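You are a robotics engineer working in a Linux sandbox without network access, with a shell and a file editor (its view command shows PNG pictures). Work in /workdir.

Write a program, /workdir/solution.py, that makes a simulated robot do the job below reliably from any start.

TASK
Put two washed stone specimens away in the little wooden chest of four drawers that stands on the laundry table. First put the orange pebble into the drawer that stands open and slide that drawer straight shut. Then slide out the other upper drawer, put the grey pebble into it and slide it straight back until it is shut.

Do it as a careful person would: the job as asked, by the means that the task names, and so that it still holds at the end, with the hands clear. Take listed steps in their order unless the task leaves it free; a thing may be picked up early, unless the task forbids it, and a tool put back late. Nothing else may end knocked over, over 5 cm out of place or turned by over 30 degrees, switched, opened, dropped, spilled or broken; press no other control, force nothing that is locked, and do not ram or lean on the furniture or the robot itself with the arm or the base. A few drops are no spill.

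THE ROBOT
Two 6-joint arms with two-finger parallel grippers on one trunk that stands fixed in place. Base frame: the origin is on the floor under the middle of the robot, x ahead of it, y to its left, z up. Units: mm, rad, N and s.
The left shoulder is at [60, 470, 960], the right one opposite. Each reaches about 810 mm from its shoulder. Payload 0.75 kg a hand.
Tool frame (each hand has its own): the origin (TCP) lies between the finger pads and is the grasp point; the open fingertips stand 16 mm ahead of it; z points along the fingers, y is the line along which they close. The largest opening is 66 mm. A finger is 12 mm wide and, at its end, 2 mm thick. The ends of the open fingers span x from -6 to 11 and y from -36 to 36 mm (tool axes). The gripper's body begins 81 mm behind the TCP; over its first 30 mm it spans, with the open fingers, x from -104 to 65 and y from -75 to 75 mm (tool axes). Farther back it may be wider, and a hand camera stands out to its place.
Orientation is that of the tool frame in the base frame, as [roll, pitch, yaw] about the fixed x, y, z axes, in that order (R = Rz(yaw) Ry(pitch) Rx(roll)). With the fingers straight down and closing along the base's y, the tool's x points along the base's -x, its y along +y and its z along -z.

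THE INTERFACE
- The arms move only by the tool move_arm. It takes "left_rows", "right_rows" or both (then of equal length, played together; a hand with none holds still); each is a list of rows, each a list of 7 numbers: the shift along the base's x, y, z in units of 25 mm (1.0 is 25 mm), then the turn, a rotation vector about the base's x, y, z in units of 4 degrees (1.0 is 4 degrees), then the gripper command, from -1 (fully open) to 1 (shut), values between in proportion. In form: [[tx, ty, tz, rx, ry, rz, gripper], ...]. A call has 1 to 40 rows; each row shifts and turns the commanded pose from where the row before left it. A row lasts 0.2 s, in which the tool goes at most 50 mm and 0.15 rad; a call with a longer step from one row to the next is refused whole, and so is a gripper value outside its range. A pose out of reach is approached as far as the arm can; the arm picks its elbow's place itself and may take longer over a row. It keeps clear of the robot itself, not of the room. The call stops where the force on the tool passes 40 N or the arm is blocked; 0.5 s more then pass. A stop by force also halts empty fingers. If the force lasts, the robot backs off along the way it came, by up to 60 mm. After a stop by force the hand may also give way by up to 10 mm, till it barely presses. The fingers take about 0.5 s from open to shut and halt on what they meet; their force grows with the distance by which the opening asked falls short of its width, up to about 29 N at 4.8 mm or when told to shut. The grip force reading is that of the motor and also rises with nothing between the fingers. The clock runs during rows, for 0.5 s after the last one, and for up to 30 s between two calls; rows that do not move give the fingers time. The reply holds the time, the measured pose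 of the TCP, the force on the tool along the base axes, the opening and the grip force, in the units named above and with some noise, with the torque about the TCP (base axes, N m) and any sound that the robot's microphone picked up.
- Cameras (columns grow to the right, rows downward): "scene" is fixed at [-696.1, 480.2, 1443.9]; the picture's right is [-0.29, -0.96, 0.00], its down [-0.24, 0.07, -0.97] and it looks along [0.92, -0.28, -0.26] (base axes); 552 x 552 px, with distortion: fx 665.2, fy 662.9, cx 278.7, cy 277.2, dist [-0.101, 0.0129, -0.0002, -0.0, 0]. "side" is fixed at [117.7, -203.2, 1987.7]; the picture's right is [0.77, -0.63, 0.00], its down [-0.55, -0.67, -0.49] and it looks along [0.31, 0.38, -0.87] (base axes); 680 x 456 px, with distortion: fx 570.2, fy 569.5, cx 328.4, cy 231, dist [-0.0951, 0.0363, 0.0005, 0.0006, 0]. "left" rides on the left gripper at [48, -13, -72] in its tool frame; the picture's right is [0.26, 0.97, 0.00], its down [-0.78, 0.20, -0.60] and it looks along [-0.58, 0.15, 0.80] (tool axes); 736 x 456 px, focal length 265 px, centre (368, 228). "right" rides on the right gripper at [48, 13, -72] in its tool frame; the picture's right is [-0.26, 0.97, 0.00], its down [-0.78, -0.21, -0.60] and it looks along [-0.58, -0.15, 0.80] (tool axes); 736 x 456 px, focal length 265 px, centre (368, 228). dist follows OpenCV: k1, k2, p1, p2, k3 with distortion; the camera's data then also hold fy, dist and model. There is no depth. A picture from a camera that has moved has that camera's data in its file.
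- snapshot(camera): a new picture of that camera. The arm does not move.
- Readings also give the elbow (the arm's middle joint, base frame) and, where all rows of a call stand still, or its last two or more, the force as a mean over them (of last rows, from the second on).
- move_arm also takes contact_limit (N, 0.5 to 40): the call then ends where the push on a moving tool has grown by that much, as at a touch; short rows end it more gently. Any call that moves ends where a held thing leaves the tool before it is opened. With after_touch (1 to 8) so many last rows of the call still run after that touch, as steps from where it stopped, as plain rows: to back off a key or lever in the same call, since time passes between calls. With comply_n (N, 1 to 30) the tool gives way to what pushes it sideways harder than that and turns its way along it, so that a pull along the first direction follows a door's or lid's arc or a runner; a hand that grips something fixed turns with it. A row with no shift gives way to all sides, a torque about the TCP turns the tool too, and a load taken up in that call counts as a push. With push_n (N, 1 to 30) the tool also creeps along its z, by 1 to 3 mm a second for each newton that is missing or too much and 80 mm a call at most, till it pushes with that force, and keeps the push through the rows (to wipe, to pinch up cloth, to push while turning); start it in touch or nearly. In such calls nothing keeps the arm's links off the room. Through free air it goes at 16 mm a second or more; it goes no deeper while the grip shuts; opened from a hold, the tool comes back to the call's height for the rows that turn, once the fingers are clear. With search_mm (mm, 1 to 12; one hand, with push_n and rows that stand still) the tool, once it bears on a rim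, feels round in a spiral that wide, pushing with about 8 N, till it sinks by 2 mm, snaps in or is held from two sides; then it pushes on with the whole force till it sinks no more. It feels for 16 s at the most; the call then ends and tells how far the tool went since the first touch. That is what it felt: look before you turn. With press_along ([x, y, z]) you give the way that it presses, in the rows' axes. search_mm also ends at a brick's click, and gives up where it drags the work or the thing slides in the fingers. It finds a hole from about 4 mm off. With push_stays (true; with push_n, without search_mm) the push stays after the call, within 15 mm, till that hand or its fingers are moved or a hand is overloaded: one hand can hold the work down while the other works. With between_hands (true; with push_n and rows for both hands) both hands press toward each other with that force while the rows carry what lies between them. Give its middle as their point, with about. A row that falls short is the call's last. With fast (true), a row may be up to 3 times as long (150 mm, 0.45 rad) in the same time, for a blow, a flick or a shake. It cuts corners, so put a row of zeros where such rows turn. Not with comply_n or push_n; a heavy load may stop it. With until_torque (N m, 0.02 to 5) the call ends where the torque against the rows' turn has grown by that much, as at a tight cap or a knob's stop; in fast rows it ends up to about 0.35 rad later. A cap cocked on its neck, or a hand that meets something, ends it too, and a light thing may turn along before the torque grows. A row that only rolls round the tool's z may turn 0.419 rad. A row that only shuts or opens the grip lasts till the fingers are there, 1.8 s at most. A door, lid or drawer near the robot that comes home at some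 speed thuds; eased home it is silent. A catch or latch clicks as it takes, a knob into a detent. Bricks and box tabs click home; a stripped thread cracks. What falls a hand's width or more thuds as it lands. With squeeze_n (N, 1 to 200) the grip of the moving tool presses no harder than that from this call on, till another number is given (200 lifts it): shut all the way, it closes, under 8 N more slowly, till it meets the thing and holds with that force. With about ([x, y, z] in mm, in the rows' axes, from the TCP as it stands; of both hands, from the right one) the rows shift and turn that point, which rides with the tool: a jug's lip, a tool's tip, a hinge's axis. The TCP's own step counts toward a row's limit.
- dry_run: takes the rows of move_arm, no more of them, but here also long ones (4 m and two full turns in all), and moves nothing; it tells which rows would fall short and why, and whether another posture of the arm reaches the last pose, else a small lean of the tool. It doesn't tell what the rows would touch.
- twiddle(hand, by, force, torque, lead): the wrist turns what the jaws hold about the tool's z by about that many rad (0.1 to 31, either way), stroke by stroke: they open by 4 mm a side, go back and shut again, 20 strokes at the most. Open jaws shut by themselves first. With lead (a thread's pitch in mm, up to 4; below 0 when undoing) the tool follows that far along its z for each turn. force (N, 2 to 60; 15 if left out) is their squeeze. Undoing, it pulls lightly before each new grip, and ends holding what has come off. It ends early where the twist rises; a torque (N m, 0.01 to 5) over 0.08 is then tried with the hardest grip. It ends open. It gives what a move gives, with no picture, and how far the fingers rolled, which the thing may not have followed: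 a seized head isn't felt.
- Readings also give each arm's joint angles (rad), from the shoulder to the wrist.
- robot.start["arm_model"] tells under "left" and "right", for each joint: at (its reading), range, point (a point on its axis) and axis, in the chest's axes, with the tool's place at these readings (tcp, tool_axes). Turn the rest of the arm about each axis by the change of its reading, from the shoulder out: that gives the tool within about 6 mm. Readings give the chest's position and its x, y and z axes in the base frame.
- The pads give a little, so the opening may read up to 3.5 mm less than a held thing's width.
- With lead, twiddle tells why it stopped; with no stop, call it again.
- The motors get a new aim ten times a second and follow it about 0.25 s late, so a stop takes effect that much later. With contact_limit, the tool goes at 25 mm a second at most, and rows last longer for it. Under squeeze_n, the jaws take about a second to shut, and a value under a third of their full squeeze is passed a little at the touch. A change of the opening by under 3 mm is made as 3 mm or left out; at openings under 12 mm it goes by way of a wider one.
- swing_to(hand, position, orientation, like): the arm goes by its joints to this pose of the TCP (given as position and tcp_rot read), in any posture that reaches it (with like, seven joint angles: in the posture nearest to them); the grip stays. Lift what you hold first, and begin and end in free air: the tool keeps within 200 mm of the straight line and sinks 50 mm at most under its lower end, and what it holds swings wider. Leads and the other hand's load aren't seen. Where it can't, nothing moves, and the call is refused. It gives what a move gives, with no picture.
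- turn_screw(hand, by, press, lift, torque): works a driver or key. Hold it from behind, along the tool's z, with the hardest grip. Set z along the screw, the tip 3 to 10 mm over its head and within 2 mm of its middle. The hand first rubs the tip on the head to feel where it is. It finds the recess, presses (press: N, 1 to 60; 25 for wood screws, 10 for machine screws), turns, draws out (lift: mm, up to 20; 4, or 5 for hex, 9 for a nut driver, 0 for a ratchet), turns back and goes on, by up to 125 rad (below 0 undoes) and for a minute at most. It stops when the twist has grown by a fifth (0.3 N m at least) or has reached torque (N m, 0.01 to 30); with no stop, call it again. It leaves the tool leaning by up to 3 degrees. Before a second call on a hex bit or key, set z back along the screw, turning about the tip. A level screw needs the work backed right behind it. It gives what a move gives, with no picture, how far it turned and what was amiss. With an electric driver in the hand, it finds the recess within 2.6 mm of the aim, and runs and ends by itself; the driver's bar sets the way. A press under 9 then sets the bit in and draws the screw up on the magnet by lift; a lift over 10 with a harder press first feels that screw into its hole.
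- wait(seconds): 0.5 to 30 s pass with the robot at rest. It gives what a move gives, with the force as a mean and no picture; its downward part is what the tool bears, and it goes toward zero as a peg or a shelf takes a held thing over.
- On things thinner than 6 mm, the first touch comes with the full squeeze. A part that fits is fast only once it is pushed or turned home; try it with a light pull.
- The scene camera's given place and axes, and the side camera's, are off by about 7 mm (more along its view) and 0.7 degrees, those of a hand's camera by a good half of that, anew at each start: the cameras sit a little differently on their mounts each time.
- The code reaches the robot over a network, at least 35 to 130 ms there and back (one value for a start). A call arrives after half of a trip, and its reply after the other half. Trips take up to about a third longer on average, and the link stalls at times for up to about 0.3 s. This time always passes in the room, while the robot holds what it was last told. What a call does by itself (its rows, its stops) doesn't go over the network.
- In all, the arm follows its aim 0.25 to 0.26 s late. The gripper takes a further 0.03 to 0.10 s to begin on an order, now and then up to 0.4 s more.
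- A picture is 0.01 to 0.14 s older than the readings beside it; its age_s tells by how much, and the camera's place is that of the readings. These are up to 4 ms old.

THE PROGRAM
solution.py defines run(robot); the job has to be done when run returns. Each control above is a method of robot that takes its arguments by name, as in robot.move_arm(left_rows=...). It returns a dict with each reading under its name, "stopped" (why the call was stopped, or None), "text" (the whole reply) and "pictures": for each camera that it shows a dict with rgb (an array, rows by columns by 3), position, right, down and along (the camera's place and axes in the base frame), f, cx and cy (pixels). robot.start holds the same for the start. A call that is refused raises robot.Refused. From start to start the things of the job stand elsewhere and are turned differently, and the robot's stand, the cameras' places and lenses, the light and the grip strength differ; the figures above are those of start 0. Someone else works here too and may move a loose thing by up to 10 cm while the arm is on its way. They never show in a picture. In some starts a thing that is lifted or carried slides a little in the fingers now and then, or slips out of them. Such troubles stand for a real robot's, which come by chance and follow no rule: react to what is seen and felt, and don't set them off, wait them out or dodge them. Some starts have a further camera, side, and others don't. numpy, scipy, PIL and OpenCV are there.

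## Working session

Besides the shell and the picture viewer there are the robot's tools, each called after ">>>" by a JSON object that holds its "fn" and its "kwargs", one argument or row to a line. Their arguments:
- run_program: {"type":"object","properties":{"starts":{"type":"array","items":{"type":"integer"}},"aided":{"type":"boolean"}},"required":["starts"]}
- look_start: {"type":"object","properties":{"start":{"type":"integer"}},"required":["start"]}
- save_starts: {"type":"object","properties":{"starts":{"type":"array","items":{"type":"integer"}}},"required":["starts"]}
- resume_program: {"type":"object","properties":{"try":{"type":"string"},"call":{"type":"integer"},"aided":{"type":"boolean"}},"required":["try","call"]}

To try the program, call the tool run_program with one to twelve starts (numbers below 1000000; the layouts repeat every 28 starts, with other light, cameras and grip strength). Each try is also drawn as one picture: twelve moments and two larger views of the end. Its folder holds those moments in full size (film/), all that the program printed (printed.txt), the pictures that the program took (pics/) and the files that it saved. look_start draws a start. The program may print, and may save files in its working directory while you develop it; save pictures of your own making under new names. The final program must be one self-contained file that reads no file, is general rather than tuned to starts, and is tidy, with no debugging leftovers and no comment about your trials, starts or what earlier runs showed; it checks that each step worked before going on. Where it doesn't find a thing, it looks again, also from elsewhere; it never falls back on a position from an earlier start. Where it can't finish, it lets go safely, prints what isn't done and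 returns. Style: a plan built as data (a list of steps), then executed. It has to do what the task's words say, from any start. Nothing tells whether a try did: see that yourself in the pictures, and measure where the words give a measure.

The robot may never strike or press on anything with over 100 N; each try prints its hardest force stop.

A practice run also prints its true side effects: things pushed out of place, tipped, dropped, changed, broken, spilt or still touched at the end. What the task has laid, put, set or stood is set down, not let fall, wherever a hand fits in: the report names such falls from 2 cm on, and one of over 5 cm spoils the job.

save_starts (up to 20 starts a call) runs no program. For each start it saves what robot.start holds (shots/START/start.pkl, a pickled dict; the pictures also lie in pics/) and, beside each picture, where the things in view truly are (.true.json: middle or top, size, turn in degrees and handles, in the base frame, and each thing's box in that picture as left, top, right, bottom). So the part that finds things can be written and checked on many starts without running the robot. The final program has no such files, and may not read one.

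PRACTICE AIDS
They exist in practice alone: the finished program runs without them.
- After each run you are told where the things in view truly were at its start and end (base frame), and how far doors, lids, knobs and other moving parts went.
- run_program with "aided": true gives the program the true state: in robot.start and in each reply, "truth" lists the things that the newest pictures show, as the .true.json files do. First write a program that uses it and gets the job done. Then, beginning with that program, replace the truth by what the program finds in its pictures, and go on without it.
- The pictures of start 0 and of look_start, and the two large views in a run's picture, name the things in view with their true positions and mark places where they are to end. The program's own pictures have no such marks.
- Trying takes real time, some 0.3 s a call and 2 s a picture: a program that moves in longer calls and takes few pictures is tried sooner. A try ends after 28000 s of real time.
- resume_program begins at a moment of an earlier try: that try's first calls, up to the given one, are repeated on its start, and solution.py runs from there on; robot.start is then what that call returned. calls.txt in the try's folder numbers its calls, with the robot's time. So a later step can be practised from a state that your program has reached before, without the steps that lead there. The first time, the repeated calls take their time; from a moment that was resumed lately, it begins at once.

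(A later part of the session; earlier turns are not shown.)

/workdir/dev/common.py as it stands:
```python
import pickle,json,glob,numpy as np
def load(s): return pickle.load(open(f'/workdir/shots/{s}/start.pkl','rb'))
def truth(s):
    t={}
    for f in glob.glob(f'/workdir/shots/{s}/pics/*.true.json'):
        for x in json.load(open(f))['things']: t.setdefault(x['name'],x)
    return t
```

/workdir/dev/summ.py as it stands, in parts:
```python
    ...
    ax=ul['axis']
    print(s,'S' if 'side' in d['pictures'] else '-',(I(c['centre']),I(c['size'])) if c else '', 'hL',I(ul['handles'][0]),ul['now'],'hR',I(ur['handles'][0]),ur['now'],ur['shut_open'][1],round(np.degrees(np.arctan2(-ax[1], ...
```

```bash
cd /workdir; cat > dev/mont.py <<'E'
from common import *
import cv2,sys
def mont(ims,cols):
    h=max(i.shape[0] for i in ims);w=max(i.shape[1] for i in ims)
    rows=(len(ims)+cols-1)//cols
    M=np.zeros((rows*h,cols*w,3),np.uint8)
    for k,i in enumerate(ims):
        M[k//cols*h:k//cols*h+i.shape[0],k%cols*w:k%cols*w+i.shape[1]]=i
    return M
def save(p,im): cv2.imwrite(p,im[...,::-1])
if __name__=='__main__':
    cam=sys.argv[1];a,b=int(sys.argv[2]),int(sys.argv[3]);cols=int(sys.argv[4])
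    ims=[]
    for s in range(a,b):
        im=load(s)['pictures'][cam]['rgb'].copy()
        cv2.putText(im,str(s),(5,25),0,0.9,(255,255,0),2); ims.append(im)
    save(f'/tmp/m_{cam}_{a}.png',mont(ims,cols))
E
python3 dev/mont.py scene 1 13 4; python3 dev/mont.py side 1 10 3; python3 - <<'E'
import sys; sys.path.insert(0,'dev')
from common import *
for s in range(0,40):
    d=load(s)
    print(s,d['left_position'],d['left_tcp_rot'],d['right_position'],d['chest position'],[ (np.round(d['pictures'][c]['position']).astype(int).tolist(),d['pictures'][c]['rgb'].shape[:2],round(d['pictures'][c]['f'])) for c in ('scene','side')], d['pictures']['left']['f'])
E
```

```text
0 [270.7, 228.3, 1227.8] [3.136, -0.007, 3.14] [300.4, -470.3, 1158.7] [-0.1, 0.1, 960.0] [([-696, 480, 1444], (552, 552), 665), ([118, -203, 1988], (456, 680), 570)] 264.8
1 [300.4, 470.6, 1158.2] [3.141, -0.006, 3.142] [300.6, -470.7, 1158.5] [0.1, 0.0, 960.2] [([627, -846, 1410], (552, 552), 614), ([9, -14, 1982], (456, 680), 471)] 264.8
2 [300.0, 470.4, 1158.0] [3.142, -0.009, -3.141] [300.3, -470.3, 1157.9] [-0.2, 0.1, 960.0] [([-340, 440, 1447], (552, 552), 564), ([288, 293, 2008], (456, 680), 570)] 264.8
3 [300.5, 470.1, 1157.9] [-3.141, -0.005, 3.14] [300.6, -470.2, 1158.9] [0.1, 0.0, 959.9] [([91, -5, 2011], (552, 552), 603), ([679, 298, 2342], (456, 680), 570)] 264.8
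4 [301.5, 291.0, 1227.9] [3.135, -0.005, 3.141] [300.4, -470.5, 1158.7] [-0.0, -0.1, 960.1] [([24, 49, 1962], (552, 552), 526), ([636, -175, 1981], (456, 680), 510)] 264.8
5 [300.2, 469.9, 1158.6] [-3.14, -0.005, 3.141] [300.5, -470.8, 1158.1] [-0.1, 0.0, 960.1] [([195, 16, 2046], (552, 552), 485), ([376, -547, 1873], (456, 680), 570)] 264.8
6 [267.6, 232.7, 1227.6] [3.134, -0.005, 3.142] [300.4, -469.8, 1158.3] [0.0, 0.0, 960.1] [([-443, 330, 1276], (552, 552), 491), ([548, -232, 1996], (456, 680), 570)] 264.8
7 [300.5, 469.8, 1158.4] [3.14, -0.007, -3.14] [300.7, -470.1, 1158.3] [0.1, -0.1, 960.0] [([-321, 497, 1326], (552, 552), 511), ([192, -58, 2041], (456, 680), 570)] 264.8
8 [300.6, 469.8, 1157.8] [3.14, -0.007, -3.14] [300.1, -470.3, 1158.2] [0.3, -0.1, 960.0] [([319, 316, 2008], (552, 552), 665), ([-23, -135, 2335], (456, 680), 570)] 264.8
9 [300.8, 469.8, 1157.6] [3.14, -0.007, -3.14] [300.5, -470.4, 1158.7] [-0.1, -0.1, 960.1] [([-347, 452, 1404], (552, 552), 559), ([229, 158, 2035], (456, 680), 570)] 264.8
10 [302.5, 289.5, 1227.3] [3.136, -0.009, 3.14] [300.6, -470.2, 1158.1] [-0.0, -0.0, 960.0] [([-700, 696, 1366], (552, 552), 597), ([468, 170, 2077], (456, 680), 516)] 264.8
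11 [300.2, 469.4, 1158.1] [3.14, -0.007, -3.14] [300.6, -470.9, 1158.1] [0.0, -0.1, 959.9] [([598, -1155, 1602], (552, 552), 665), ([291, 89, 2050], (456, 680), 454)] 264.8
12 [300.3, 469.6, 1158.2] [3.14, -0.005, -3.141] [300.5, -470.3, 1158.8] [-0.0, 0.1, 960.0] [([233, 253, 2014], (552, 552), 665), ([613, -247, 2014], (456, 680), 570)] 264.8
13 [300.7, 470.3, 1158.1] [-3.141, -0.007, 3.14] [300.5, -470.5, 1158.7] [-0.0, 0.0, 960.1] [([-296, 500, 1476], (552, 552), 479), ([162, -193, 2010], (456, 680), 364)] 264.8
14 [300.4, 470.3, 1157.7] [3.142, -0.009, 3.14] [300.5, -471.0, 1158.4] [0.0, -0.0, 960.2] [([627, -800, 1475], (552, 552), 585), ([311, -96, 2048], (456, 680), 461)] 264.8
15 [300.4, 470.1, 1158.2] [3.142, -0.005, 3.14] [300.5, -470.1, 1158.7] [-0.1, 0.1, 959.9] [([-451, 775, 1648], (552, 552), 654), ([145, -166, 2009], (456, 680), 543)] 264.8
16 [264.1, 236.0, 1228.1] [3.136, -0.005, 3.142] [300.9, -469.9, 1158.4] [-0.0, 0.1, 959.9] [([682, -861, 1510], (552, 552), 620), ([5, -54, 1988], (456, 680), 483)] 264.8
17 [300.4, 469.9, 1157.9] [3.14, -0.009, -3.14] [300.4, -470.8, 1158.4] [0.1, 0.0, 959.9] [([103, 5, 2017], (552, 552), 498), ([393, -502, 2311], (456, 680), 570)] 264.8
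18 [274.2, 224.9, 1227.5] [3.136, -0.005, 3.141] [300.3, -470.2, 1158.7] [-0.0, 0.1, 959.9] [([149, 647, 1482], (552, 552), 581), ([141, -286, 1940], (456, 680), 526)] 264.8
19 [300.0, 469.6, 1158.0] [3.142, -0.009, -3.14] [300.2, -470.6, 1158.5] [0.0, -0.0, 960.0] [([-239, 547, 1458], (552, 552), 442), ([287, -40, 2061], (456, 680), 523)] 264.8
20 [299.9, 470.2, 1157.7] [3.141, -0.009, 3.14] [300.2, -470.8, 1158.2] [-0.0, -0.1, 960.1] [([-16, -803, 1378], (552, 552), 657), ([244, -238, 2017], (456, 680), 487)] 264.8
21 [300.3, 470.0, 1158.1] [3.14, -0.009, -3.14] [300.3, -469.9, 1157.9] [0.0, -0.1, 959.9] [([714, -1124, 1659], (552, 552), 665), ([335, -80, 2060], (456, 680), 570)] 264.8
22 [274.9, 224.4, 1227.4] [3.136, -0.003, 3.141] [300.6, -470.3, 1158.4] [-0.1, 0.1, 960.0] [([679, 608, 1488], (552, 552), 550), ([106, 111, 2291], (456, 680), 570)] 264.8
23 [300.2, 469.7, 1158.0] [3.14, -0.007, -3.141] [300.5, -471.0, 1158.3] [-0.2, 0.1, 959.9] [([-371, 530, 1280], (552, 552), 631), ([151, 51, 2032], (456, 680), 490)] 264.8
24 [277.8, 220.7, 1226.4] [3.136, -0.004, 3.141] [300.5, -470.8, 1158.3] [0.1, 0.2, 960.0] [([41, 670, 1494], (552, 552), 504), ([555, -44, 2054], (456, 680), 570)] 264.8
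25 [300.4, 469.7, 1157.7] [3.141, -0.009, -3.14] [300.2, -471.4, 1158.8] [-0.0, -0.1, 959.8] [([475, -1190, 1592], (552, 552), 665), ([569, -21, 2050], (456, 680), 570)] 264.8
26 [300.4, 470.1, 1158.5] [3.14, -0.007, -3.138] [300.6, -470.7, 1158.1] [-0.0, 0.1, 959.9] [([576, -842, 1455], (552, 552), 654), ([458, -231, 2027], (456, 680), 570)] 264.8
27 [300.5, 469.9, 1157.8] [3.14, -0.009, -3.14] [300.6, -470.7, 1158.5] [0.1, -0.1, 960.0] [([614, -823, 1420], (552, 552), 600), ([83, 58, 2018], (456, 680), 486)] 264.8
28 [275.6, 222.7, 1227.0] [3.136, -0.005, 3.14] [300.4, -470.3, 1158.8] [-0.1, -0.1, 960.1] [([-620, 624, 1412], (552, 552), 665), ([107, -204, 1984], (456, 680), 570)] 264.8
29 [300.2, 470.4, 1158.3] [-3.141, -0.007, 3.141] [300.7, -470.8, 1158.6] [-0.1, -0.1, 960.0] [([-15, -804, 1356], (552, 552), 665), ([601, -34, 2033], (456, 680), 495)] 264.8
30 [300.1, 470.3, 1158.0] [-3.142, -0.009, 3.141] [300.2, -470.4, 1158.1] [0.1, 0.2, 959.9] [([508, -1162, 1656], (552, 552), 665), ([292, -293, 2009], (456, 680), 570)] 264.8
31 [300.7, 470.4, 1157.9] [-3.142, -0.007, -3.141] [300.4, -470.5, 1158.8] [0.0, -0.1, 959.8] [([-337, 519, 1311], (552, 552), 583), ([120, -123, 2011], (456, 680), 531)] 264.8
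32 [274.1, 225.3, 1227.6] [3.135, -0.004, -3.142] [300.4, -470.6, 1158.6] [0.2, -0.0, 959.9] [([674, -833, 1479], (552, 552), 591), ([541, -89, 2013], (456, 680), 570)] 264.8
33 [300.1, 469.9, 1158.5] [-3.139, -0.006, 3.142] [300.4, -471.0, 1158.2] [-0.0, -0.1, 959.9] [([166, -129, 2031], (552, 552), 506), ([214, 429, 2325], (456, 680), 570)] 264.8
34 [273.5, 225.5, 1227.1] [3.133, -0.006, -3.141] [300.5, -470.0, 1158.4] [-0.1, -0.0, 960.0] [([-342, 455, 1362], (552, 552), 522), ([524, -254, 1998], (456, 680), 570)] 264.8
35 [300.4, 469.6, 1158.3] [3.14, -0.007, -3.14] [300.4, -470.2, 1158.2] [-0.0, -0.1, 959.9] [([-288, 450, 1500], (552, 552), 520), ([601, 83, 2064], (456, 680), 570)] 264.8
36 [300.6, 469.8, 1157.8] [3.14, -0.009, -3.14] [300.4, -470.5, 1158.2] [0.0, -0.1, 960.0] [([-214, 595, 1470], (552, 552), 474), ([279, 91, 2055], (456, 680), 570)] 264.8
37 [274.5, 224.5, 1227.2] [3.134, -0.005, 3.141] [300.5, -470.1, 1158.7] [-0.1, -0.0, 960.2] [([708, -874, 1419], (552, 552), 566), ([253, -320, 1959], (456, 680), 570)] 264.8
38 [300.5, 470.5, 1157.8] [-3.141, -0.007, 3.14] [300.7, -470.4, 1158.1] [0.0, 0.1, 960.0] [([-718, 661, 1380], (552, 552), 590), ([81, 226, 2019], (456, 680), 570)] 264.8
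39 [300.5, 469.8, 1158.1] [3.139, -0.007, -3.14] [300.4, -470.8, 1158.1] [-0.2, -0.1, 960.0] [([-553, 740, 1612], (552, 552), 628), ([-18, 176, 2337], (456, 680), 570)] 264.8
```

View /tmp/m_scene_1.png

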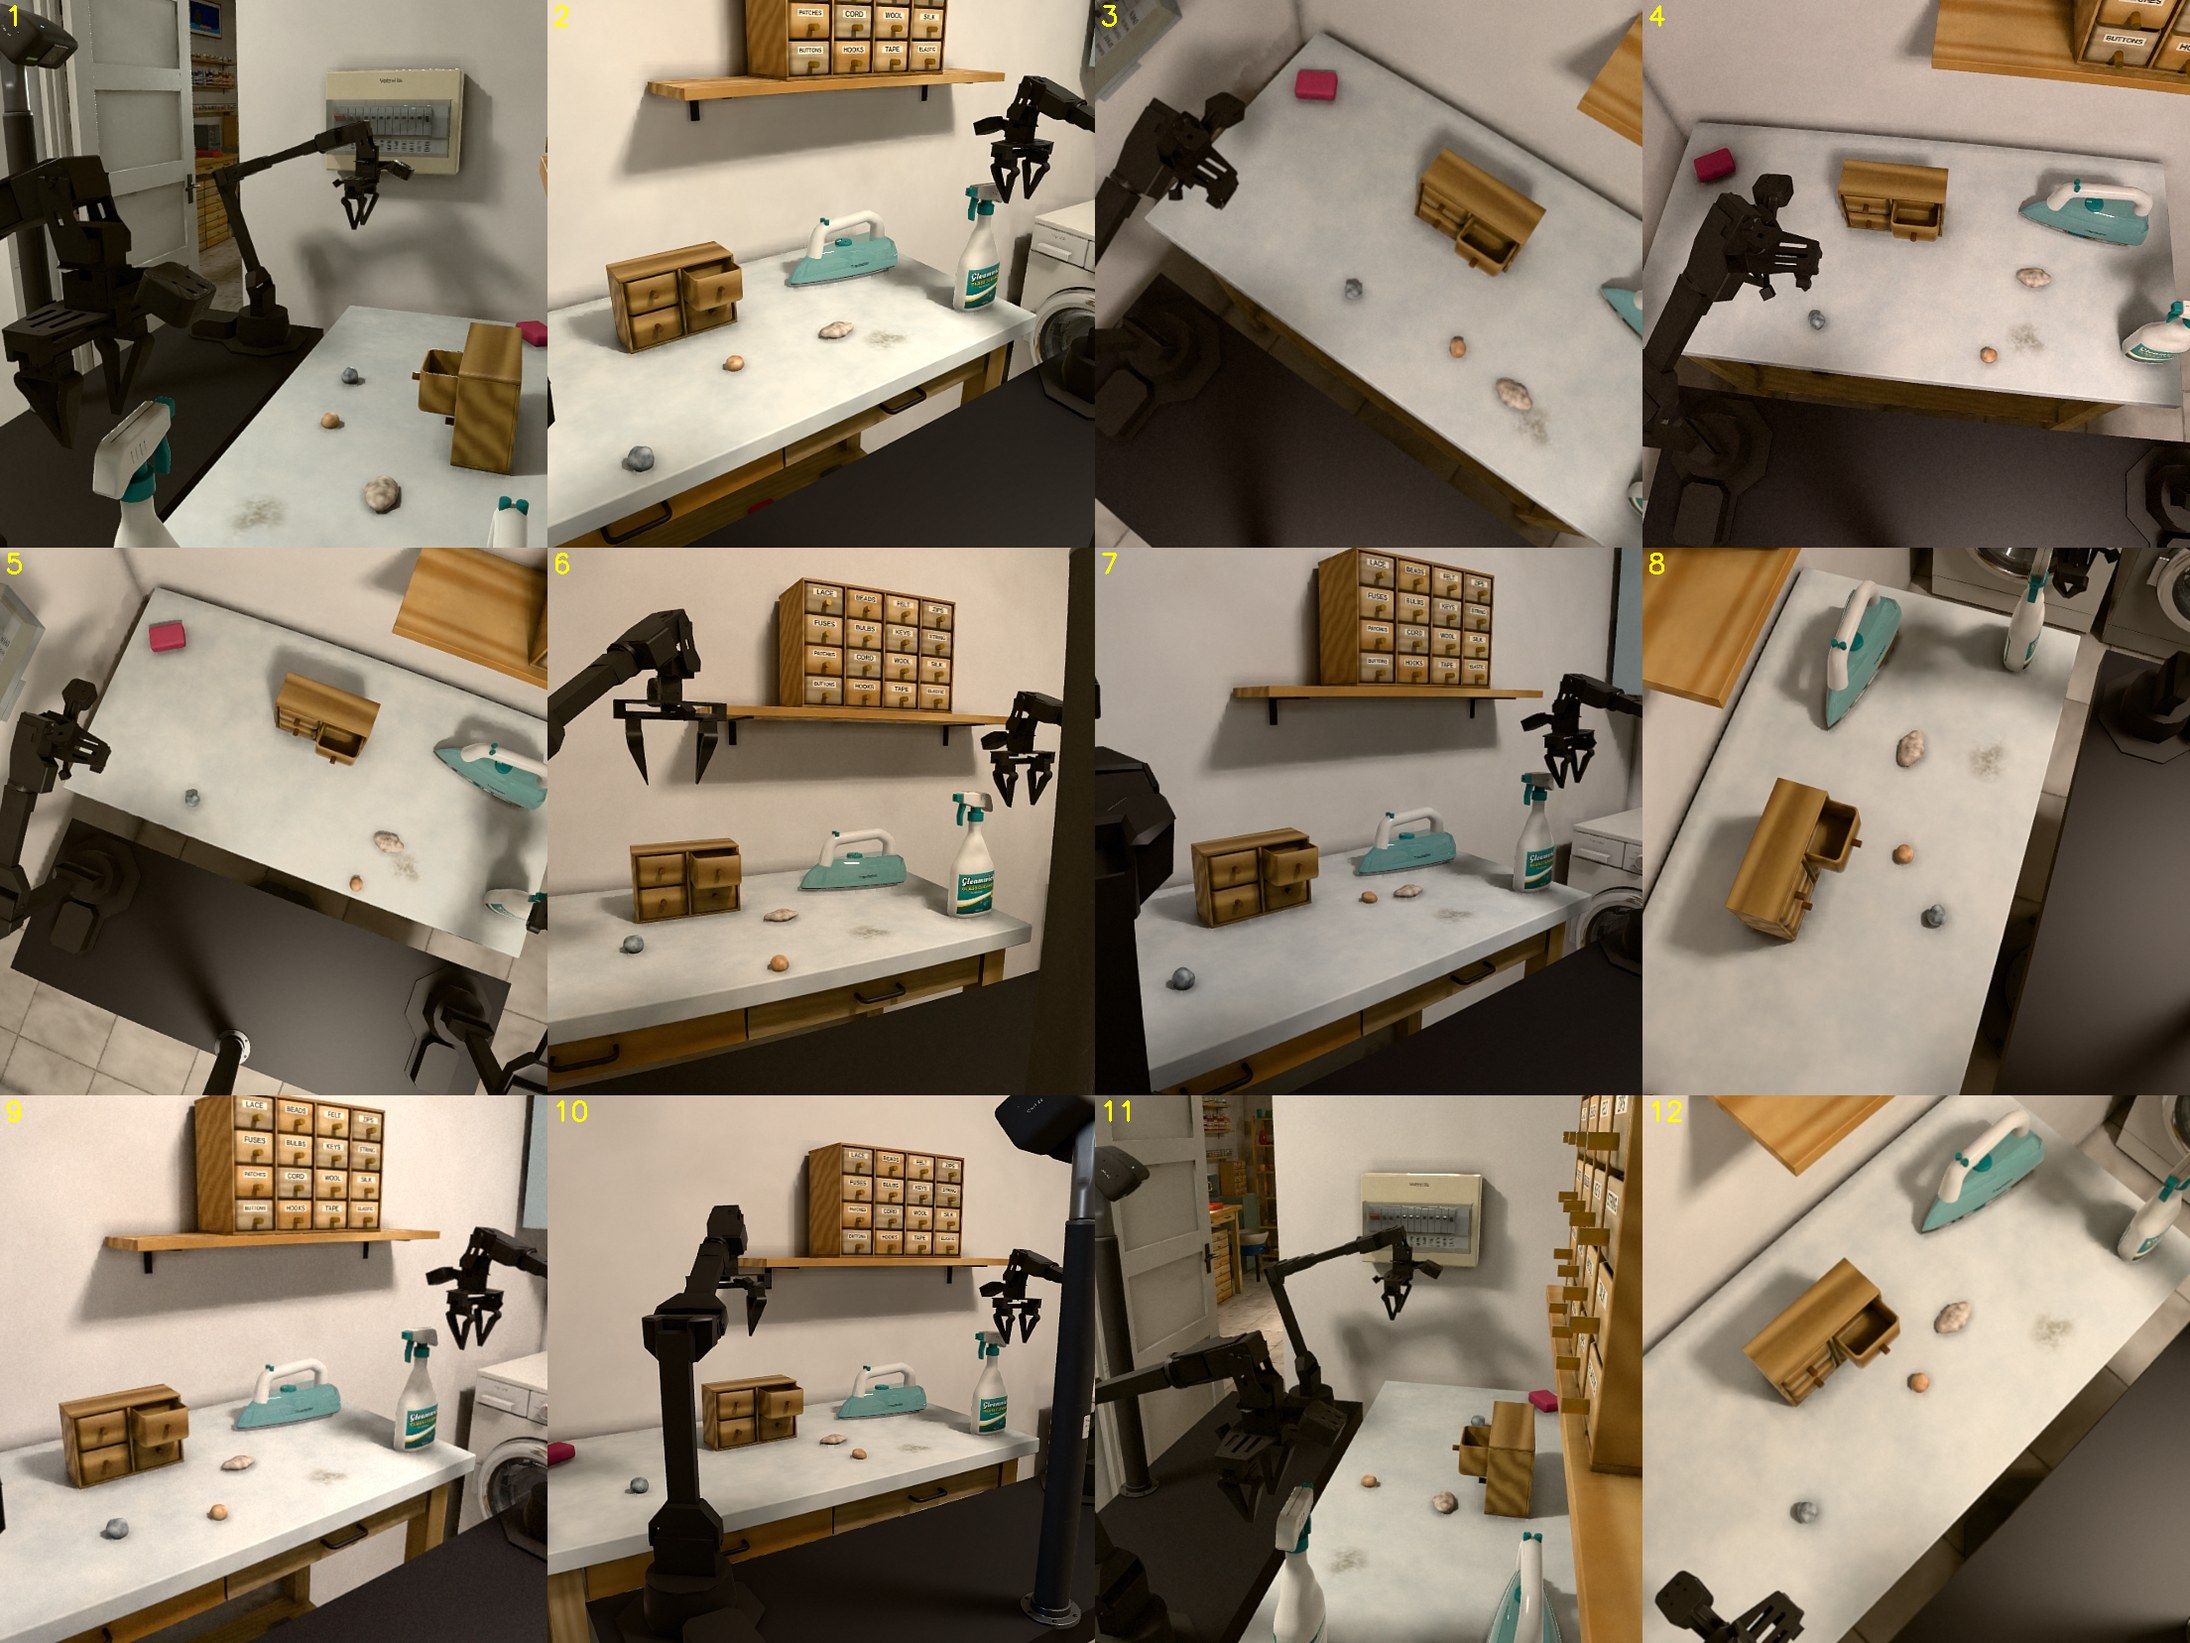

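View /tmp/m_side_1.png

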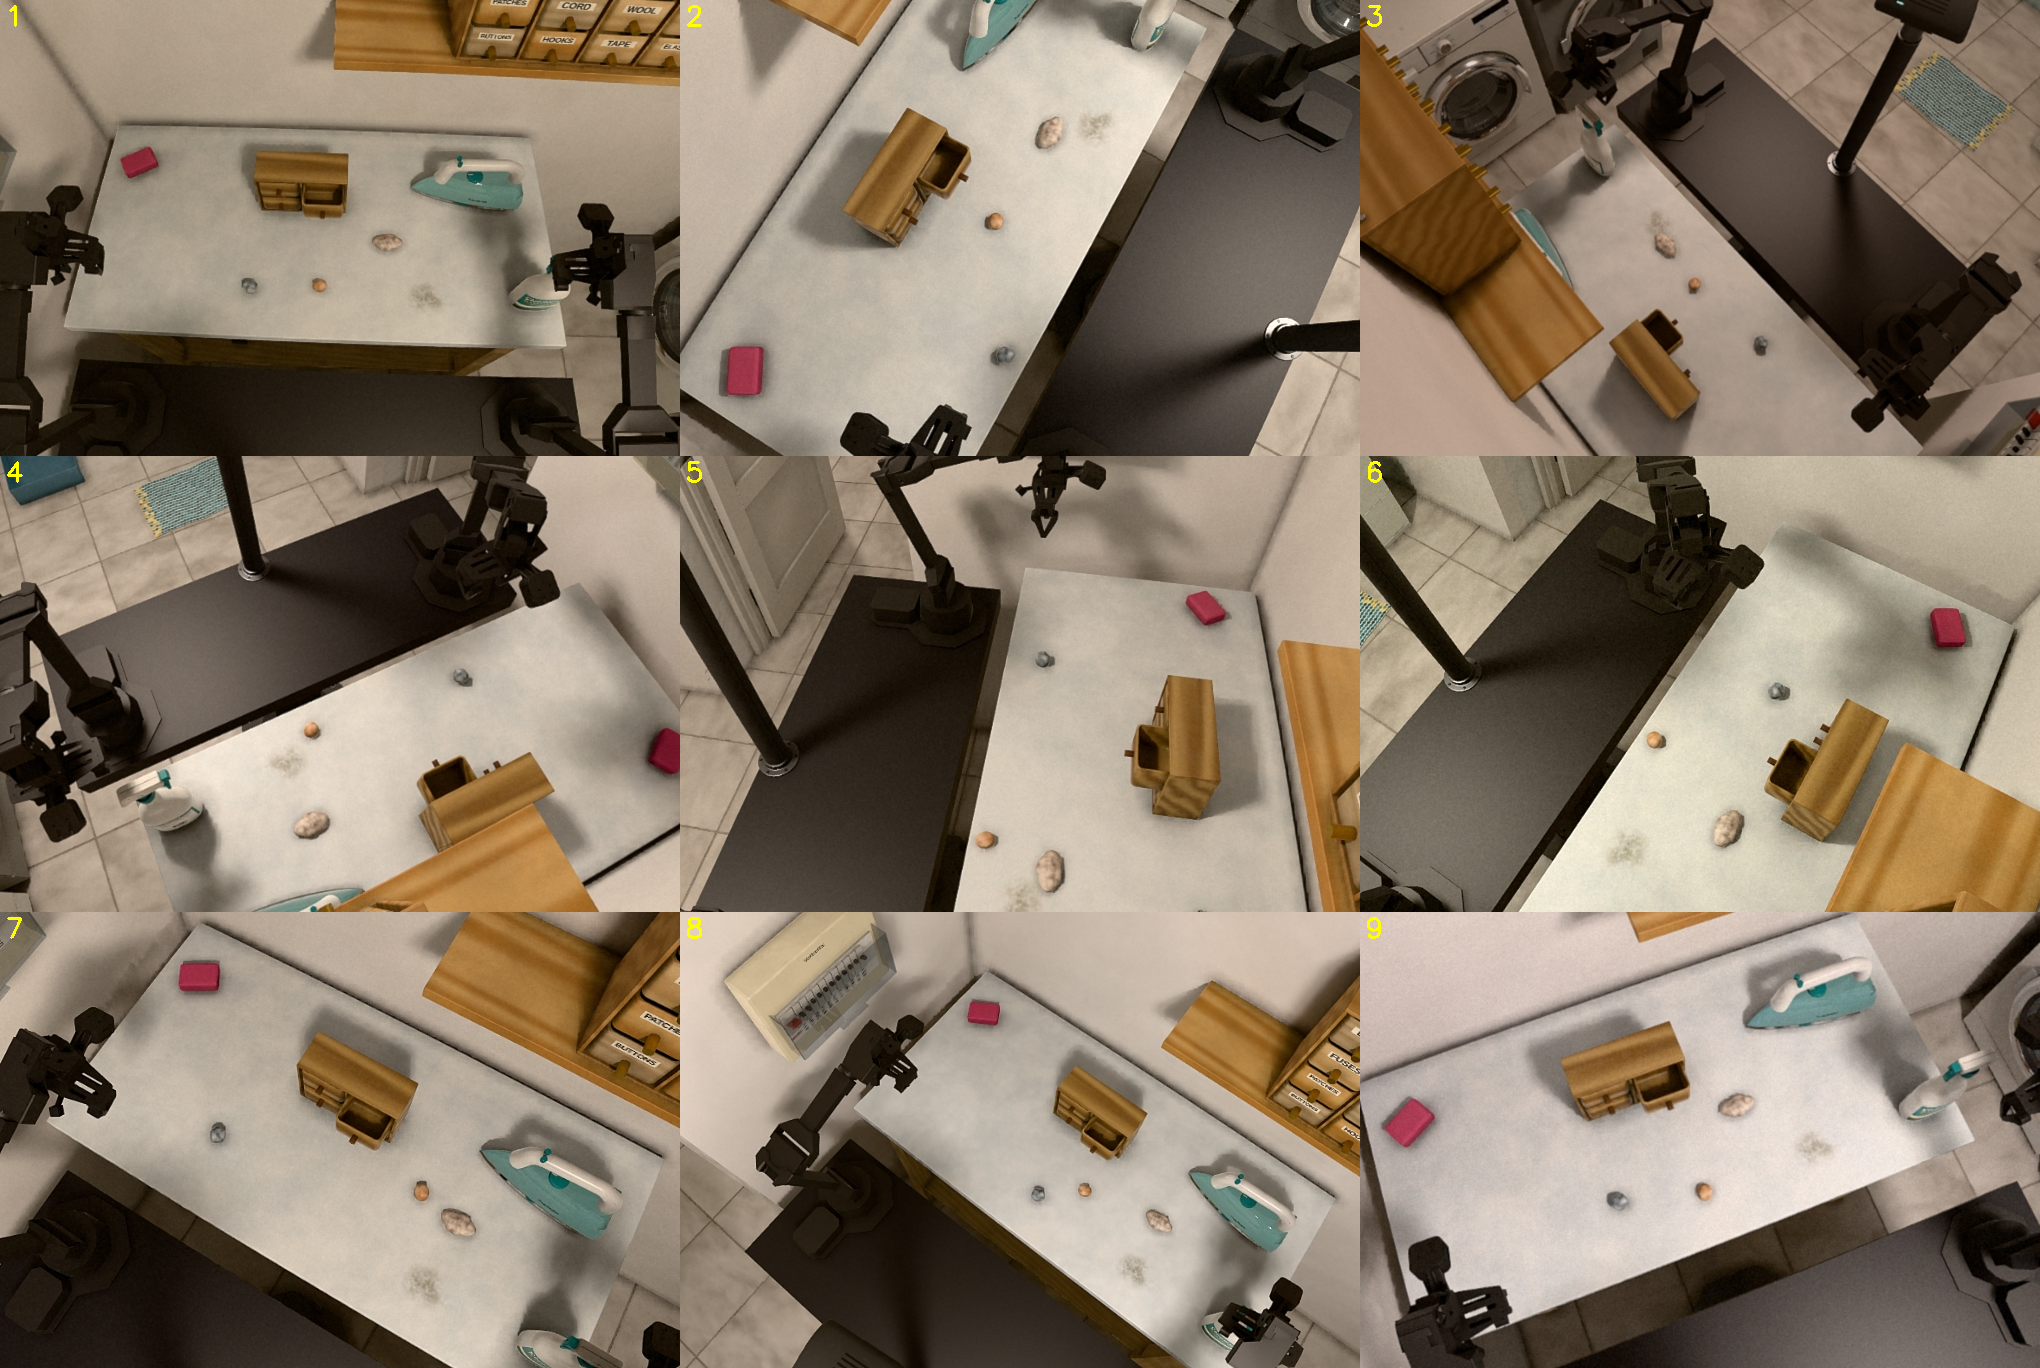

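```bash
cd /workdir; cat > dev/crop.py <<'E'
from common import *
from mont import mont,save
import cv2
def proj(p,P):
    P=np.atleast_2d(P)-p['position']
    x=P@p['right']/(P@p['along']);y=P@p['down']/(P@p['along'])
    if 'dist' in p:
        k1,k2,p1,p2,k3=p['dist'];r=x*x+y*y;s=1+k1*r+k2*r*r+k3*r**3
        x,y=x*s+2*p1*x*y+p2*(r+2*x*x),y*s+p1*(r+2*y*y)+2*p2*x*y
    return np.c_[p['cx']+p['f']*x,p['cy']+p.get('fy',p['f'])*y]
if __name__=='__main__':
    ims=[]
    for s,c in [(1,'scene'),(2,'scene'),(8,'scene'),(18,'scene'),(22,'scene'),(24,'scene')]:
        d=load(s);t=truth(s);p=d['pictures'][c]
        h=np.array(t['little chest upper left drawer']['handles'][0])+[30,-53,-30]
        u,v=proj(p,h)[0]
        im=cv2.getRectSubPix(p['rgb'],(170,170),(u,v))
        ims.append(cv2.resize(im,None,fx=3.5,fy=3.5,interpolation=cv2.INTER_CUBIC))
    save('/tmp/c.png',mont(ims,3))
E
python3 dev/crop.py
```

```text
(no output)
```

View /tmp/c.png

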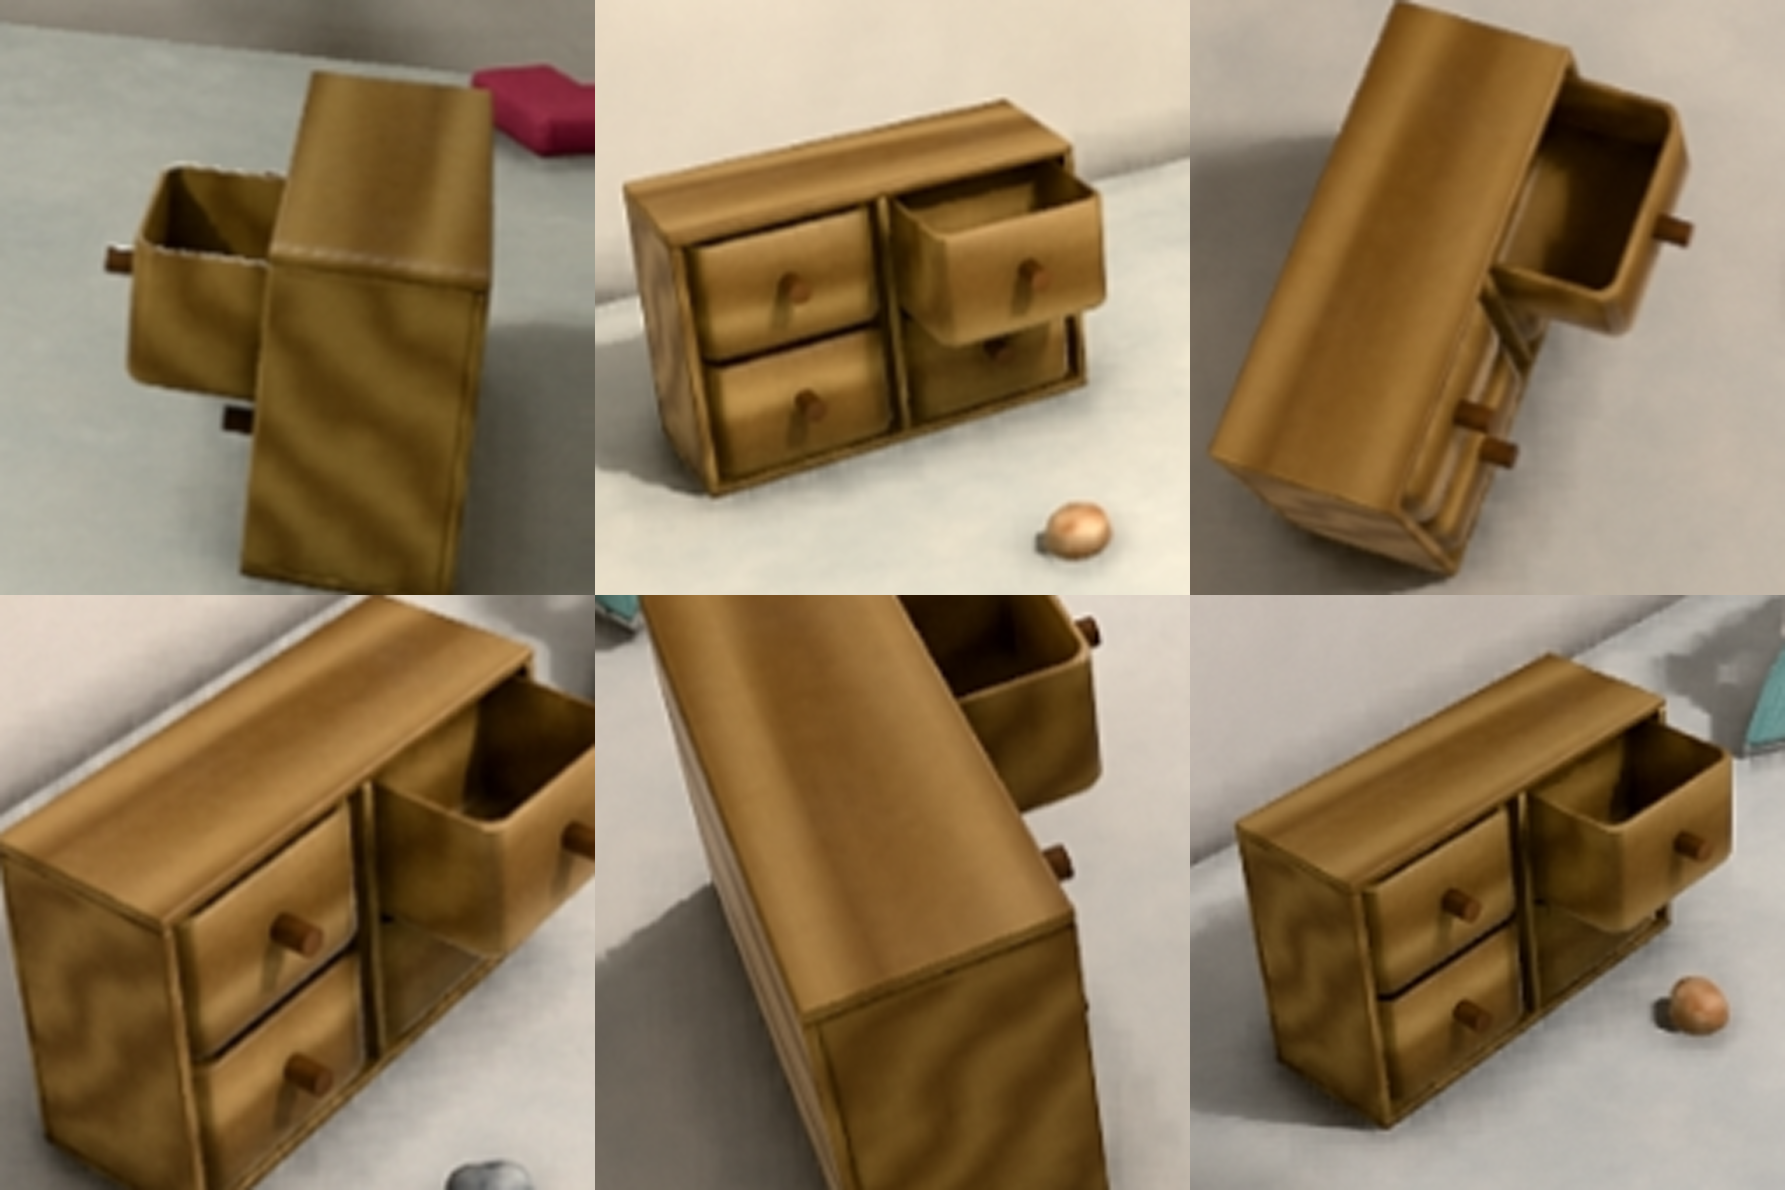

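```bash
cd /workdir; cat > solution.py <<'E'
import numpy as np, pickle, time, os
from scipy.spatial.transform import Rotation as Rot
LOG=[]
def pose(r,h): return np.array(r[h+'_position']),Rot.from_euler('xyz',r[h+'_tcp_rot']).as_matrix()
def frame(z,y):
    z=np.array(z,float);z/=np.linalg.norm(z);y=np.array(y,float);y-=z*(y@z);y/=np.linalg.norm(y)
    return np.c_[np.cross(y,z),y,z]
def run(robot):
    print(os.getcwd(), [a for a in dir(robot) if not a.startswith('_')])
    r=robot.start
    cmd={h:pose(r,h) for h in('left','right')}
    grip={'left':-1,'right':-1}
    def go(h,p,R,step=30,g=None,**k):
        if g is not None: grip[h]=g
        p0,R0=cmd[h];dp=np.array(p)-p0;dr=Rot.from_matrix(R@R0.T).as_rotvec()
        n=int(max(1,np.ceil(np.linalg.norm(dp)/step),np.ceil(np.linalg.norm(dr)/0.12)))
        row=list(dp/n/25)+list(np.degrees(dr)/n/4)+[grip[h]]
        t=time.time()
        r=robot.move_arm(**{h+'_rows':[row]*n},**k)
        cmd[h]=(np.array(p,float),R)
        pm,Rm=pose(r,h)
        print(h,'to',np.round(p),'err',np.round(pm-p,1),np.round(np.degrees(Rot.from_matrix(Rm@R.T).as_rotvec()),1),'F',r[h+'_ft_force'],r['stopped'],list(r.get('pictures',{})),r['clock'],round(time.time()-t,2))
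        return r
    def snap(c,tag):
        t=time.time();r=robot.snapshot(camera=c);LOG.append((tag,r));print('snap',c,list(r['pictures']),r['clock'],round(time.time()-t,2));return r
    R0=frame([0,0,-1],[0,1,0])
    r=go('left',[330,200,1150],R0);print(r['text'])
    r=snap('left','a');print(r['text'])
    for g in (-0.5,0,0.5,1,-1):
        go('left',[330,200,1150],R0,g=g); r=robot.wait(seconds=0.5); print(r['left_grip_width'],r['left_gripper_force'],r['left_position']); snap('left',f'g{g}')
    for p,z in [([420,150,1130],[0,0,-1]),([470,110,1110],[.3,-.25,-1]),([520,80,1080],[.42,-.38,-1]),([500,185,1050],[1,-.3,-1]),([480,173,1020],[1,-.0,-.5])]:
        go('left',p,frame(z,[0,1,0]),g=0);snap('left','v');snap('side','vs');snap('scene','vc')
    print(robot.dry_run(left_rows=[[4,-4,0,0,0,0,0],[4,-4,0,0,0,0,0]]))
    go('left',[400,200,1150],frame([.3,-.25,-1],[0,1,0]))
    pickle.dump((robot.start,LOG),open('log.pkl','wb'))
E
```

```text
(no output)
```

>>> {"fn": "run_program", "kwargs": {
  "starts": [0],
  "aided": true
}}

```text
start 0: the program crashed; ended at 2 s after 2 calls; force stops 0; side effects: none; picture: runs/003_start0/film.png
truly, at the start (base frame, mm): agate pebble middle [370.0, 155.0, 910.0], turned 155.0 degrees; upper right drawer of the little chest top [553.0, 66.0, 980.0], turned -90.0 degrees; little chest upper right drawer middle [552.0, 66.0, 1001.0], slid to 55.0 (shut 0.0, open 55.0); little chest upper left drawer middle [607.0, 173.0, 1001.0], slid to 0.0 (shut 0.0, open 55.0); granite pebble middle [395.0, 313.0, 915.0], turned -36.0 degrees; upper left drawer of the little chest top [608.0, 173.0, 980.0], turned -90.0 degrees; spray bottle trigger middle [350.0, -403.0, 1125.0], turned to -0.0 degrees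 (shut 0.0, open 20.0); spray bottle middle [350.0, -440.0, 1035.0], turned -90.0 degrees; iron heat dial middle [650.0, -315.0, 979.0], turned to 0.0 degrees (shut 0.0, open 270.0); fuse box cover middle [330.0, 634.0, 1357.0], turned to -0.0 degrees (shut 0.0, open 100.0); iron middle [650.0, -300.0, 976.0], turned -90.0 degrees; little chest middle [613.0, 120.0, 975.0], turned -90.0 degrees; fuse box main breaker middle [214.0, 650.0, 1381.0], turned to 28.0 degrees (shut -28.0, open 28.0); fuse box sockets breaker middle [258.0, 655.0, 1379.0], turned to 28.0 degrees (shut -28.0, open 28.0)
truly, at the end (base frame, mm): agate pebble middle [370.0, 155.0, 910.0], turned 155.0 degrees; upper right drawer of the little chest top [553.0, 66.0, 980.0], turned -90.0 degrees; little chest upper right drawer middle [552.0, 66.0, 1001.0], slid to 55.0 (shut 0.0, open 55.0); little chest upper left drawer middle [607.0, 173.0, 1001.0], slid to 0.0 (shut 0.0, open 55.0); granite pebble middle [395.0, 313.0, 915.0], turned -36.0 degrees; upper left drawer of the little chest top [608.0, 173.0, 980.0], turned -90.0 degrees; spray bottle trigger middle [350.0, -403.0, 1125.0], turned to -0.0 degrees (shut 0.0, open 20.0); spray bottle middle [350.0, -440.0, 1035.0], turned -90.0 degrees; little chest middle [613.0, 120.0, 975.0], turned -90.0 degrees; little chest lower left drawer middle [607.0, 173.0, 933.0], slid to 0.0 (shut 0.0, open 55.0); mussel shell middle [489.0, -28.0, 910.0], turned -90.0 degrees; little chest lower right drawer middle [607.0, 66.0, 933.0], slid to 0.0 (shut 0.0, open 55.0); laundry table left drawer middle [416.0, 332.0, 798.0], slid to 0.0 (shut 0.0, open 270.0); iron heat dial middle [650.0, -315.0, 979.0], turned to 0.0 degrees (shut 0.0, open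 270.0); iron middle [650.0, -300.0, 976.0], turned -90.0 degrees
truly, parts that move: little chest upper right drawer slides from 0 (shut) to 55 (open) mm: 55 at the start, 55 to 55 on the way, 55 at the end; little chest upper left drawer slides from 0 (shut) to 55 (open) mm: 0 at the start, 0 to 0 on the way, 0 at the end; spray bottle trigger turns from 0 (shut) to 20 (open) degrees: -0 at the start, -0 to -0 on the way, -0 at the end; iron heat dial turns from 0 (shut) to 270 (open) degrees: 0 at the start, 0 to 0 on the way, 0 at the end; fuse box cover turns from 0 (shut) to 100 (open) degrees: -0 at the start, -0 to -0 on the way, -0 at the end; fuse box main breaker turns from -28 (shut) to 28 (open) degrees: 28 at the start, 28 to 28 on the way, 28 at the end; fuse box sockets breaker turns from -28 (shut) to 28 (open) degrees: 28 at the start, 28 to 28 on the way, 28 at the end; little chest lower left drawer slides from 0 (shut) to 55 (open) mm: 0 at the start, 0 to 0 on the way, 0 at the end
/workdir/runs/003_start0 ['Refused', 'start']
left to [ 330  200 1150] err [-4.4  2.   5.2] [-0.3 -0.2 -0.1] F [1.1, -3.2, 7.8] None [] 1.4 3.37
clock: 1.4
left_position: [325.6, 202.0, 1155.2]
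left_tcp_rot: [-3.136, 0.004, 3.14]
left_ft_force: [1.1, -3.2, 7.8]
left_torque: [0.19, 0.32, 0.01]
left_grip_width: 65.9
left_gripper_force: 0.1
left_joint angles: [0.789, 0.119, 0.0, 1.096, 0.002, 1.92, 0.787]
left_elbow: [127.1, 403.0, 1250.8]
right_position: [300.3, -470.3, 1158.7]
right_tcp_rot: [-3.141, -0.005, -3.14]
right_ft_force: [-0.5, -1.1, -1.9]
right_torque: [0.12, -0.32, 0.06]
right_grip_width: 65.9
right_gripper_force: 0.1
right_joint angles: [-0.002, -0.337, 0.0, 1.583, 0.0, 1.901, -0.003]
right_elbow: [16.9, -469.9, 1263.1]
left joints allow a turn about the tool's z of: [3.84, -2.269]
chest position: [-0.1, 0.1, 960.0]
chest axes: [[1.0, 0.0, 0.0], [0.0, 1.0, 0.0], [0.0, 0.0, 1.0]]
Traceback (most recent call last):
  File "solution.py", line 28, in run
    r=snap('left','a');print(r['text'])
  File "solution.py", line 25, in snap
    t=time.time();r=robot.snapshot(camera=c);LOG.append((tag,r));print('snap',c,list(r['pictures']),r['clock'],round(time.time()-t,2));return r
                                                                                                    ~^^^^^^^^^
KeyError: 'clock'
```

```bash
cd /workdir; sed -i "s/LOG.append((tag,r));print('snap',c,list(r\['pictures'\]),r\['clock'\],/LOG.append((tag,r,last[0]));print('snap',c,list(r),/; s/^LOG=\[\]/LOG=[];last=[None]/; s/        cmd\[h\]=(np.array(p,float),R)/        cmd[h]=(np.array(p,float),R);last[0]=r/" solution.py; grep -n "last" solution.py
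```

```text
3:LOG=[];last=[None]
20:        cmd[h]=(np.array(p,float),R);last[0]=r
25:        t=time.time();r=robot.snapshot(camera=c);LOG.append((tag,r,last[0]));print('snap',c,list(r),round(time.time()-t,2));return r
```

>>> {"fn": "run_program", "kwargs": {
  "starts": [0],
  "aided": true
}}

```text
start 0: the program ran to its end; ended at 24 s after 39 calls; force stops 0; side effects: none; picture: runs/004_start0/film.png
truly, at the start (base frame, mm): agate pebble middle [370.0, 155.0, 910.0], turned 155.0 degrees; upper right drawer of the little chest top [553.0, 66.0, 980.0], turned -90.0 degrees; little chest upper right drawer middle [552.0, 66.0, 1001.0], slid to 55.0 (shut 0.0, open 55.0); little chest upper left drawer middle [607.0, 173.0, 1001.0], slid to 0.0 (shut 0.0, open 55.0); granite pebble middle [395.0, 313.0, 915.0], turned -36.0 degrees; upper left drawer of the little chest top [608.0, 173.0, 980.0], turned -90.0 degrees; spray bottle trigger middle [350.0, -403.0, 1125.0], turned to -0.0 degrees (shut 0.0, open 20.0); spray bottle middle [350.0, -440.0, 1035.0], turned -90.0 degrees; iron heat dial middle [650.0, -315.0, 979.0], turned to 0.0 degrees (shut 0.0, open 270.0); fuse box cover middle [330.0, 634.0, 1357.0], turned to -0.0 degrees (shut 0.0, open 100.0); iron middle [650.0, -300.0, 976.0], turned -90.0 degrees; little chest middle [613.0, 120.0, 975.0], turned -90.0 degrees; fuse box main breaker middle [214.0, 650.0, 1381.0], turned to 28.0 degrees (shut -28.0, open 28.0); fuse box sockets breaker middle [258.0, 655.0, 1379.0], turned to 28.0 degrees (shut -28.0, open 28.0)
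truly, at the end (base frame, mm): agate pebble middle [370.0, 155.0, 910.0], turned 155.0 degrees; upper right drawer of the little chest top [550.0, 73.0, 980.0], turned -92.0 degrees; little chest upper right drawer middle [550.0, 73.0, 1001.0], slid to 53.8 (shut 0.0, open 55.0); little chest upper left drawer middle [608.0, 177.0, 1001.0], slid to 0.0 (shut 0.0, open 55.0); granite pebble middle [395.0, 313.0, 915.0], turned -36.0 degrees; upper left drawer of the little chest top [608.0, 177.0, 980.0], turned -92.0 degrees; spray bottle trigger middle [350.0, -403.0, 1125.0], turned to -0.0 degrees (shut 0.0, open 20.0); spray bottle middle [350.0, -440.0, 1035.0], turned -90.0 degrees; little chest middle [611.0, 124.0, 975.0], turned -92.0 degrees; little chest lower left drawer middle [608.0, 177.0, 933.0], slid to 0.0 (shut 0.0, open 55.0); little chest lower right drawer middle [603.0, 70.0, 933.0], slid to 0.0 (shut 0.0, open 55.0); mussel shell middle [489.0, -28.0, 910.0], turned -90.0 degrees; laundry table left drawer middle [416.0, 332.0, 798.0], slid to 0.0 (shut 0.0, open 270.0); iron heat dial middle [650.0, -315.0, 979.0], turned to 0.0 degrees (shut 0.0, open 270.0); iron middle [650.0, -300.0, 976.0], turned -90.0 degrees
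truly, parts that move: little chest upper right drawer slides from 0 (shut) to 55 (open) mm: 55 at the start, 53.8 to 55 on the way, 53.8 at the end; little chest upper left drawer slides from 0 (shut) to 55 (open) mm: 0 at the start, 0 to 0 on the way, 0 at the end; spray bottle trigger turns from 0 (shut) to 20 (open) degrees: -0 at the start, -0 to -0 on the way, -0 at the end; iron heat dial turns from 0 (shut) to 270 (open) degrees: 0 at the start, 0 to 0 on the way, 0 at the end; fuse box cover turns from 0 (shut) to 100 (open) degrees: -0 at the start, -0 to -0 on the way, -0 at the end; fuse box main breaker turns from -28 (shut) to 28 (open) degrees: 28 at the start, 28 to 28 on the way, 28 at the end; fuse box sockets breaker turns from -28 (shut) to 28 (open) degrees: 28 at the start, 28 to 28 on the way, 28 at the end; little chest lower left drawer slides from 0 (shut) to 55 (open) mm: 0 at the start, 0 to 0 on the way, 0 at the end
]], 'moves': 'slides', 'axis': [-1.0, 0.04, 0.0], 'now': 53.8, 'shut_open': [0.0, 55.0]}, {'name': 'little chest upper left drawer', 'centre': [608.0, 177.0, 1001.0], 'handles': [[560.0, 179.0, 1011.0]], 'moves': 'slides', 'axis': [-1.0, 0.04, 0.0], 'now': 0.0, 'shut_open': [0.0, 55.0]}, {'name': 'granite pebble', 'centre': [395.0, 313.0, 915.0], 'size': [36.0, 35.0, 29.0], 'yaw': -36.0, 'tilt': 0, 'foot_top_z': [900.0, 929.0]}, {'name': 'upper left drawer of the little chest', 'top': [608.0, 177.0, 980.0], 'size': [84.0, 64.0], 'yaw': -92.0}, {'name': 'spray bottle trigger', 'centre': [350.0, -403.0, 1125.0], 'handles': [[350.0, -396.0, 1120.0]], 'moves': 'turns', 'axis': [-1.0, 0.0, 0.0], 'pivot': [350.0, -407.0, 1148.0], 'now': -0.0, 'shut_open': [0.0, 20.0]}, {'name': 'little chest lower left drawer', 'centre': [608.0, 177.0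, 933.0], 'handles': [[560.0, 179.0, 943.0]], 'moves': 'slides', 'axis': [-1.0, 0.04, 0.0], 'now': 0.0, 'shut_open': [0.0, 55.0]}, {'name': 'little chest', 'centre': [611.0, 124.0, 975.0], 'size': [220.0, 85.0, 150.0], 'yaw': -92.0, 'tilt': 0, 'foot_top_z': [900.0, 1050.0]}, {'name': 'spray bottle', 'centre': [350.0, -440.0, 1035.0], 'size': [111.0, 58.0, 270.0], 'yaw': -90.0, 'tilt': 0, 'foot_top_z': [900.0, 1170.0]}, {'name': 'little chest lower right drawer', 'centre': [603.0, 70.0, 933.0], 'handles': [[556.0, 72.0, 943.0]], 'moves': 'slides', 'axis': [-1.0, 0.04, 0.0], 'now': 0.0, 'shut_open': [0.0, 55.0]}, {'name': 'mussel shell', 'centre': [489.0, -28.0, 910.0], 'size': [78.0, 47.0, 19.0], 'yaw': -90.0, 'tilt': 0, 'foot_top_z': [900.0, 919.0]}, {'name': 'laundry table left drawer', 'centre': [416.0, 332.0, 798.0], 'handles': [[255.0, 333.0, 812.0]], 'moves': 'slides', 'axis': [-1.0, 0.0, 0.0], 'now': 0.0, 'shut_open': [0.0, 270.0]}, {'name': 'iron heat dial', 'centre': [650.0, -315.0, 979.0], 'handles': [[650.0, -315.0, 980.0]], 'moves': 'turns', 'axis': [0.0, 0.0, -1.0], 'pivot': [650.0, -315.0, 974.0], 'now': 0.0, 'shut_open': [0.0, 270.0]}, {'name': 'laundry table right drawer', 'centre': [416.0, -173.0, 798.0], 'handles': [[255.0, -172.0, 812.0]], 'moves': 'slides', 'axis': [-1.0, 0.0, 0.0], 'now': 0.0, 'shut_open': [0.0, 270.0]}, {'name': 'iron', 'centre': [650.0, -300.0, 976.0], 'size': [280.0, 115.0, 151.0], 'yaw': -90.0, 'tilt': 0, 'foot_top_z': [900.0, 1051.0], 'handles': [[650.0, -310.0, 1029.0]]}], 'pictures': {}}
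left to [ 400  200 1150] err [-3.2  2.3 -2.5] [-0.  -0.3 -0.1] F [-12.3, 8.9, -11.3] None [] 24.1 6.93
```

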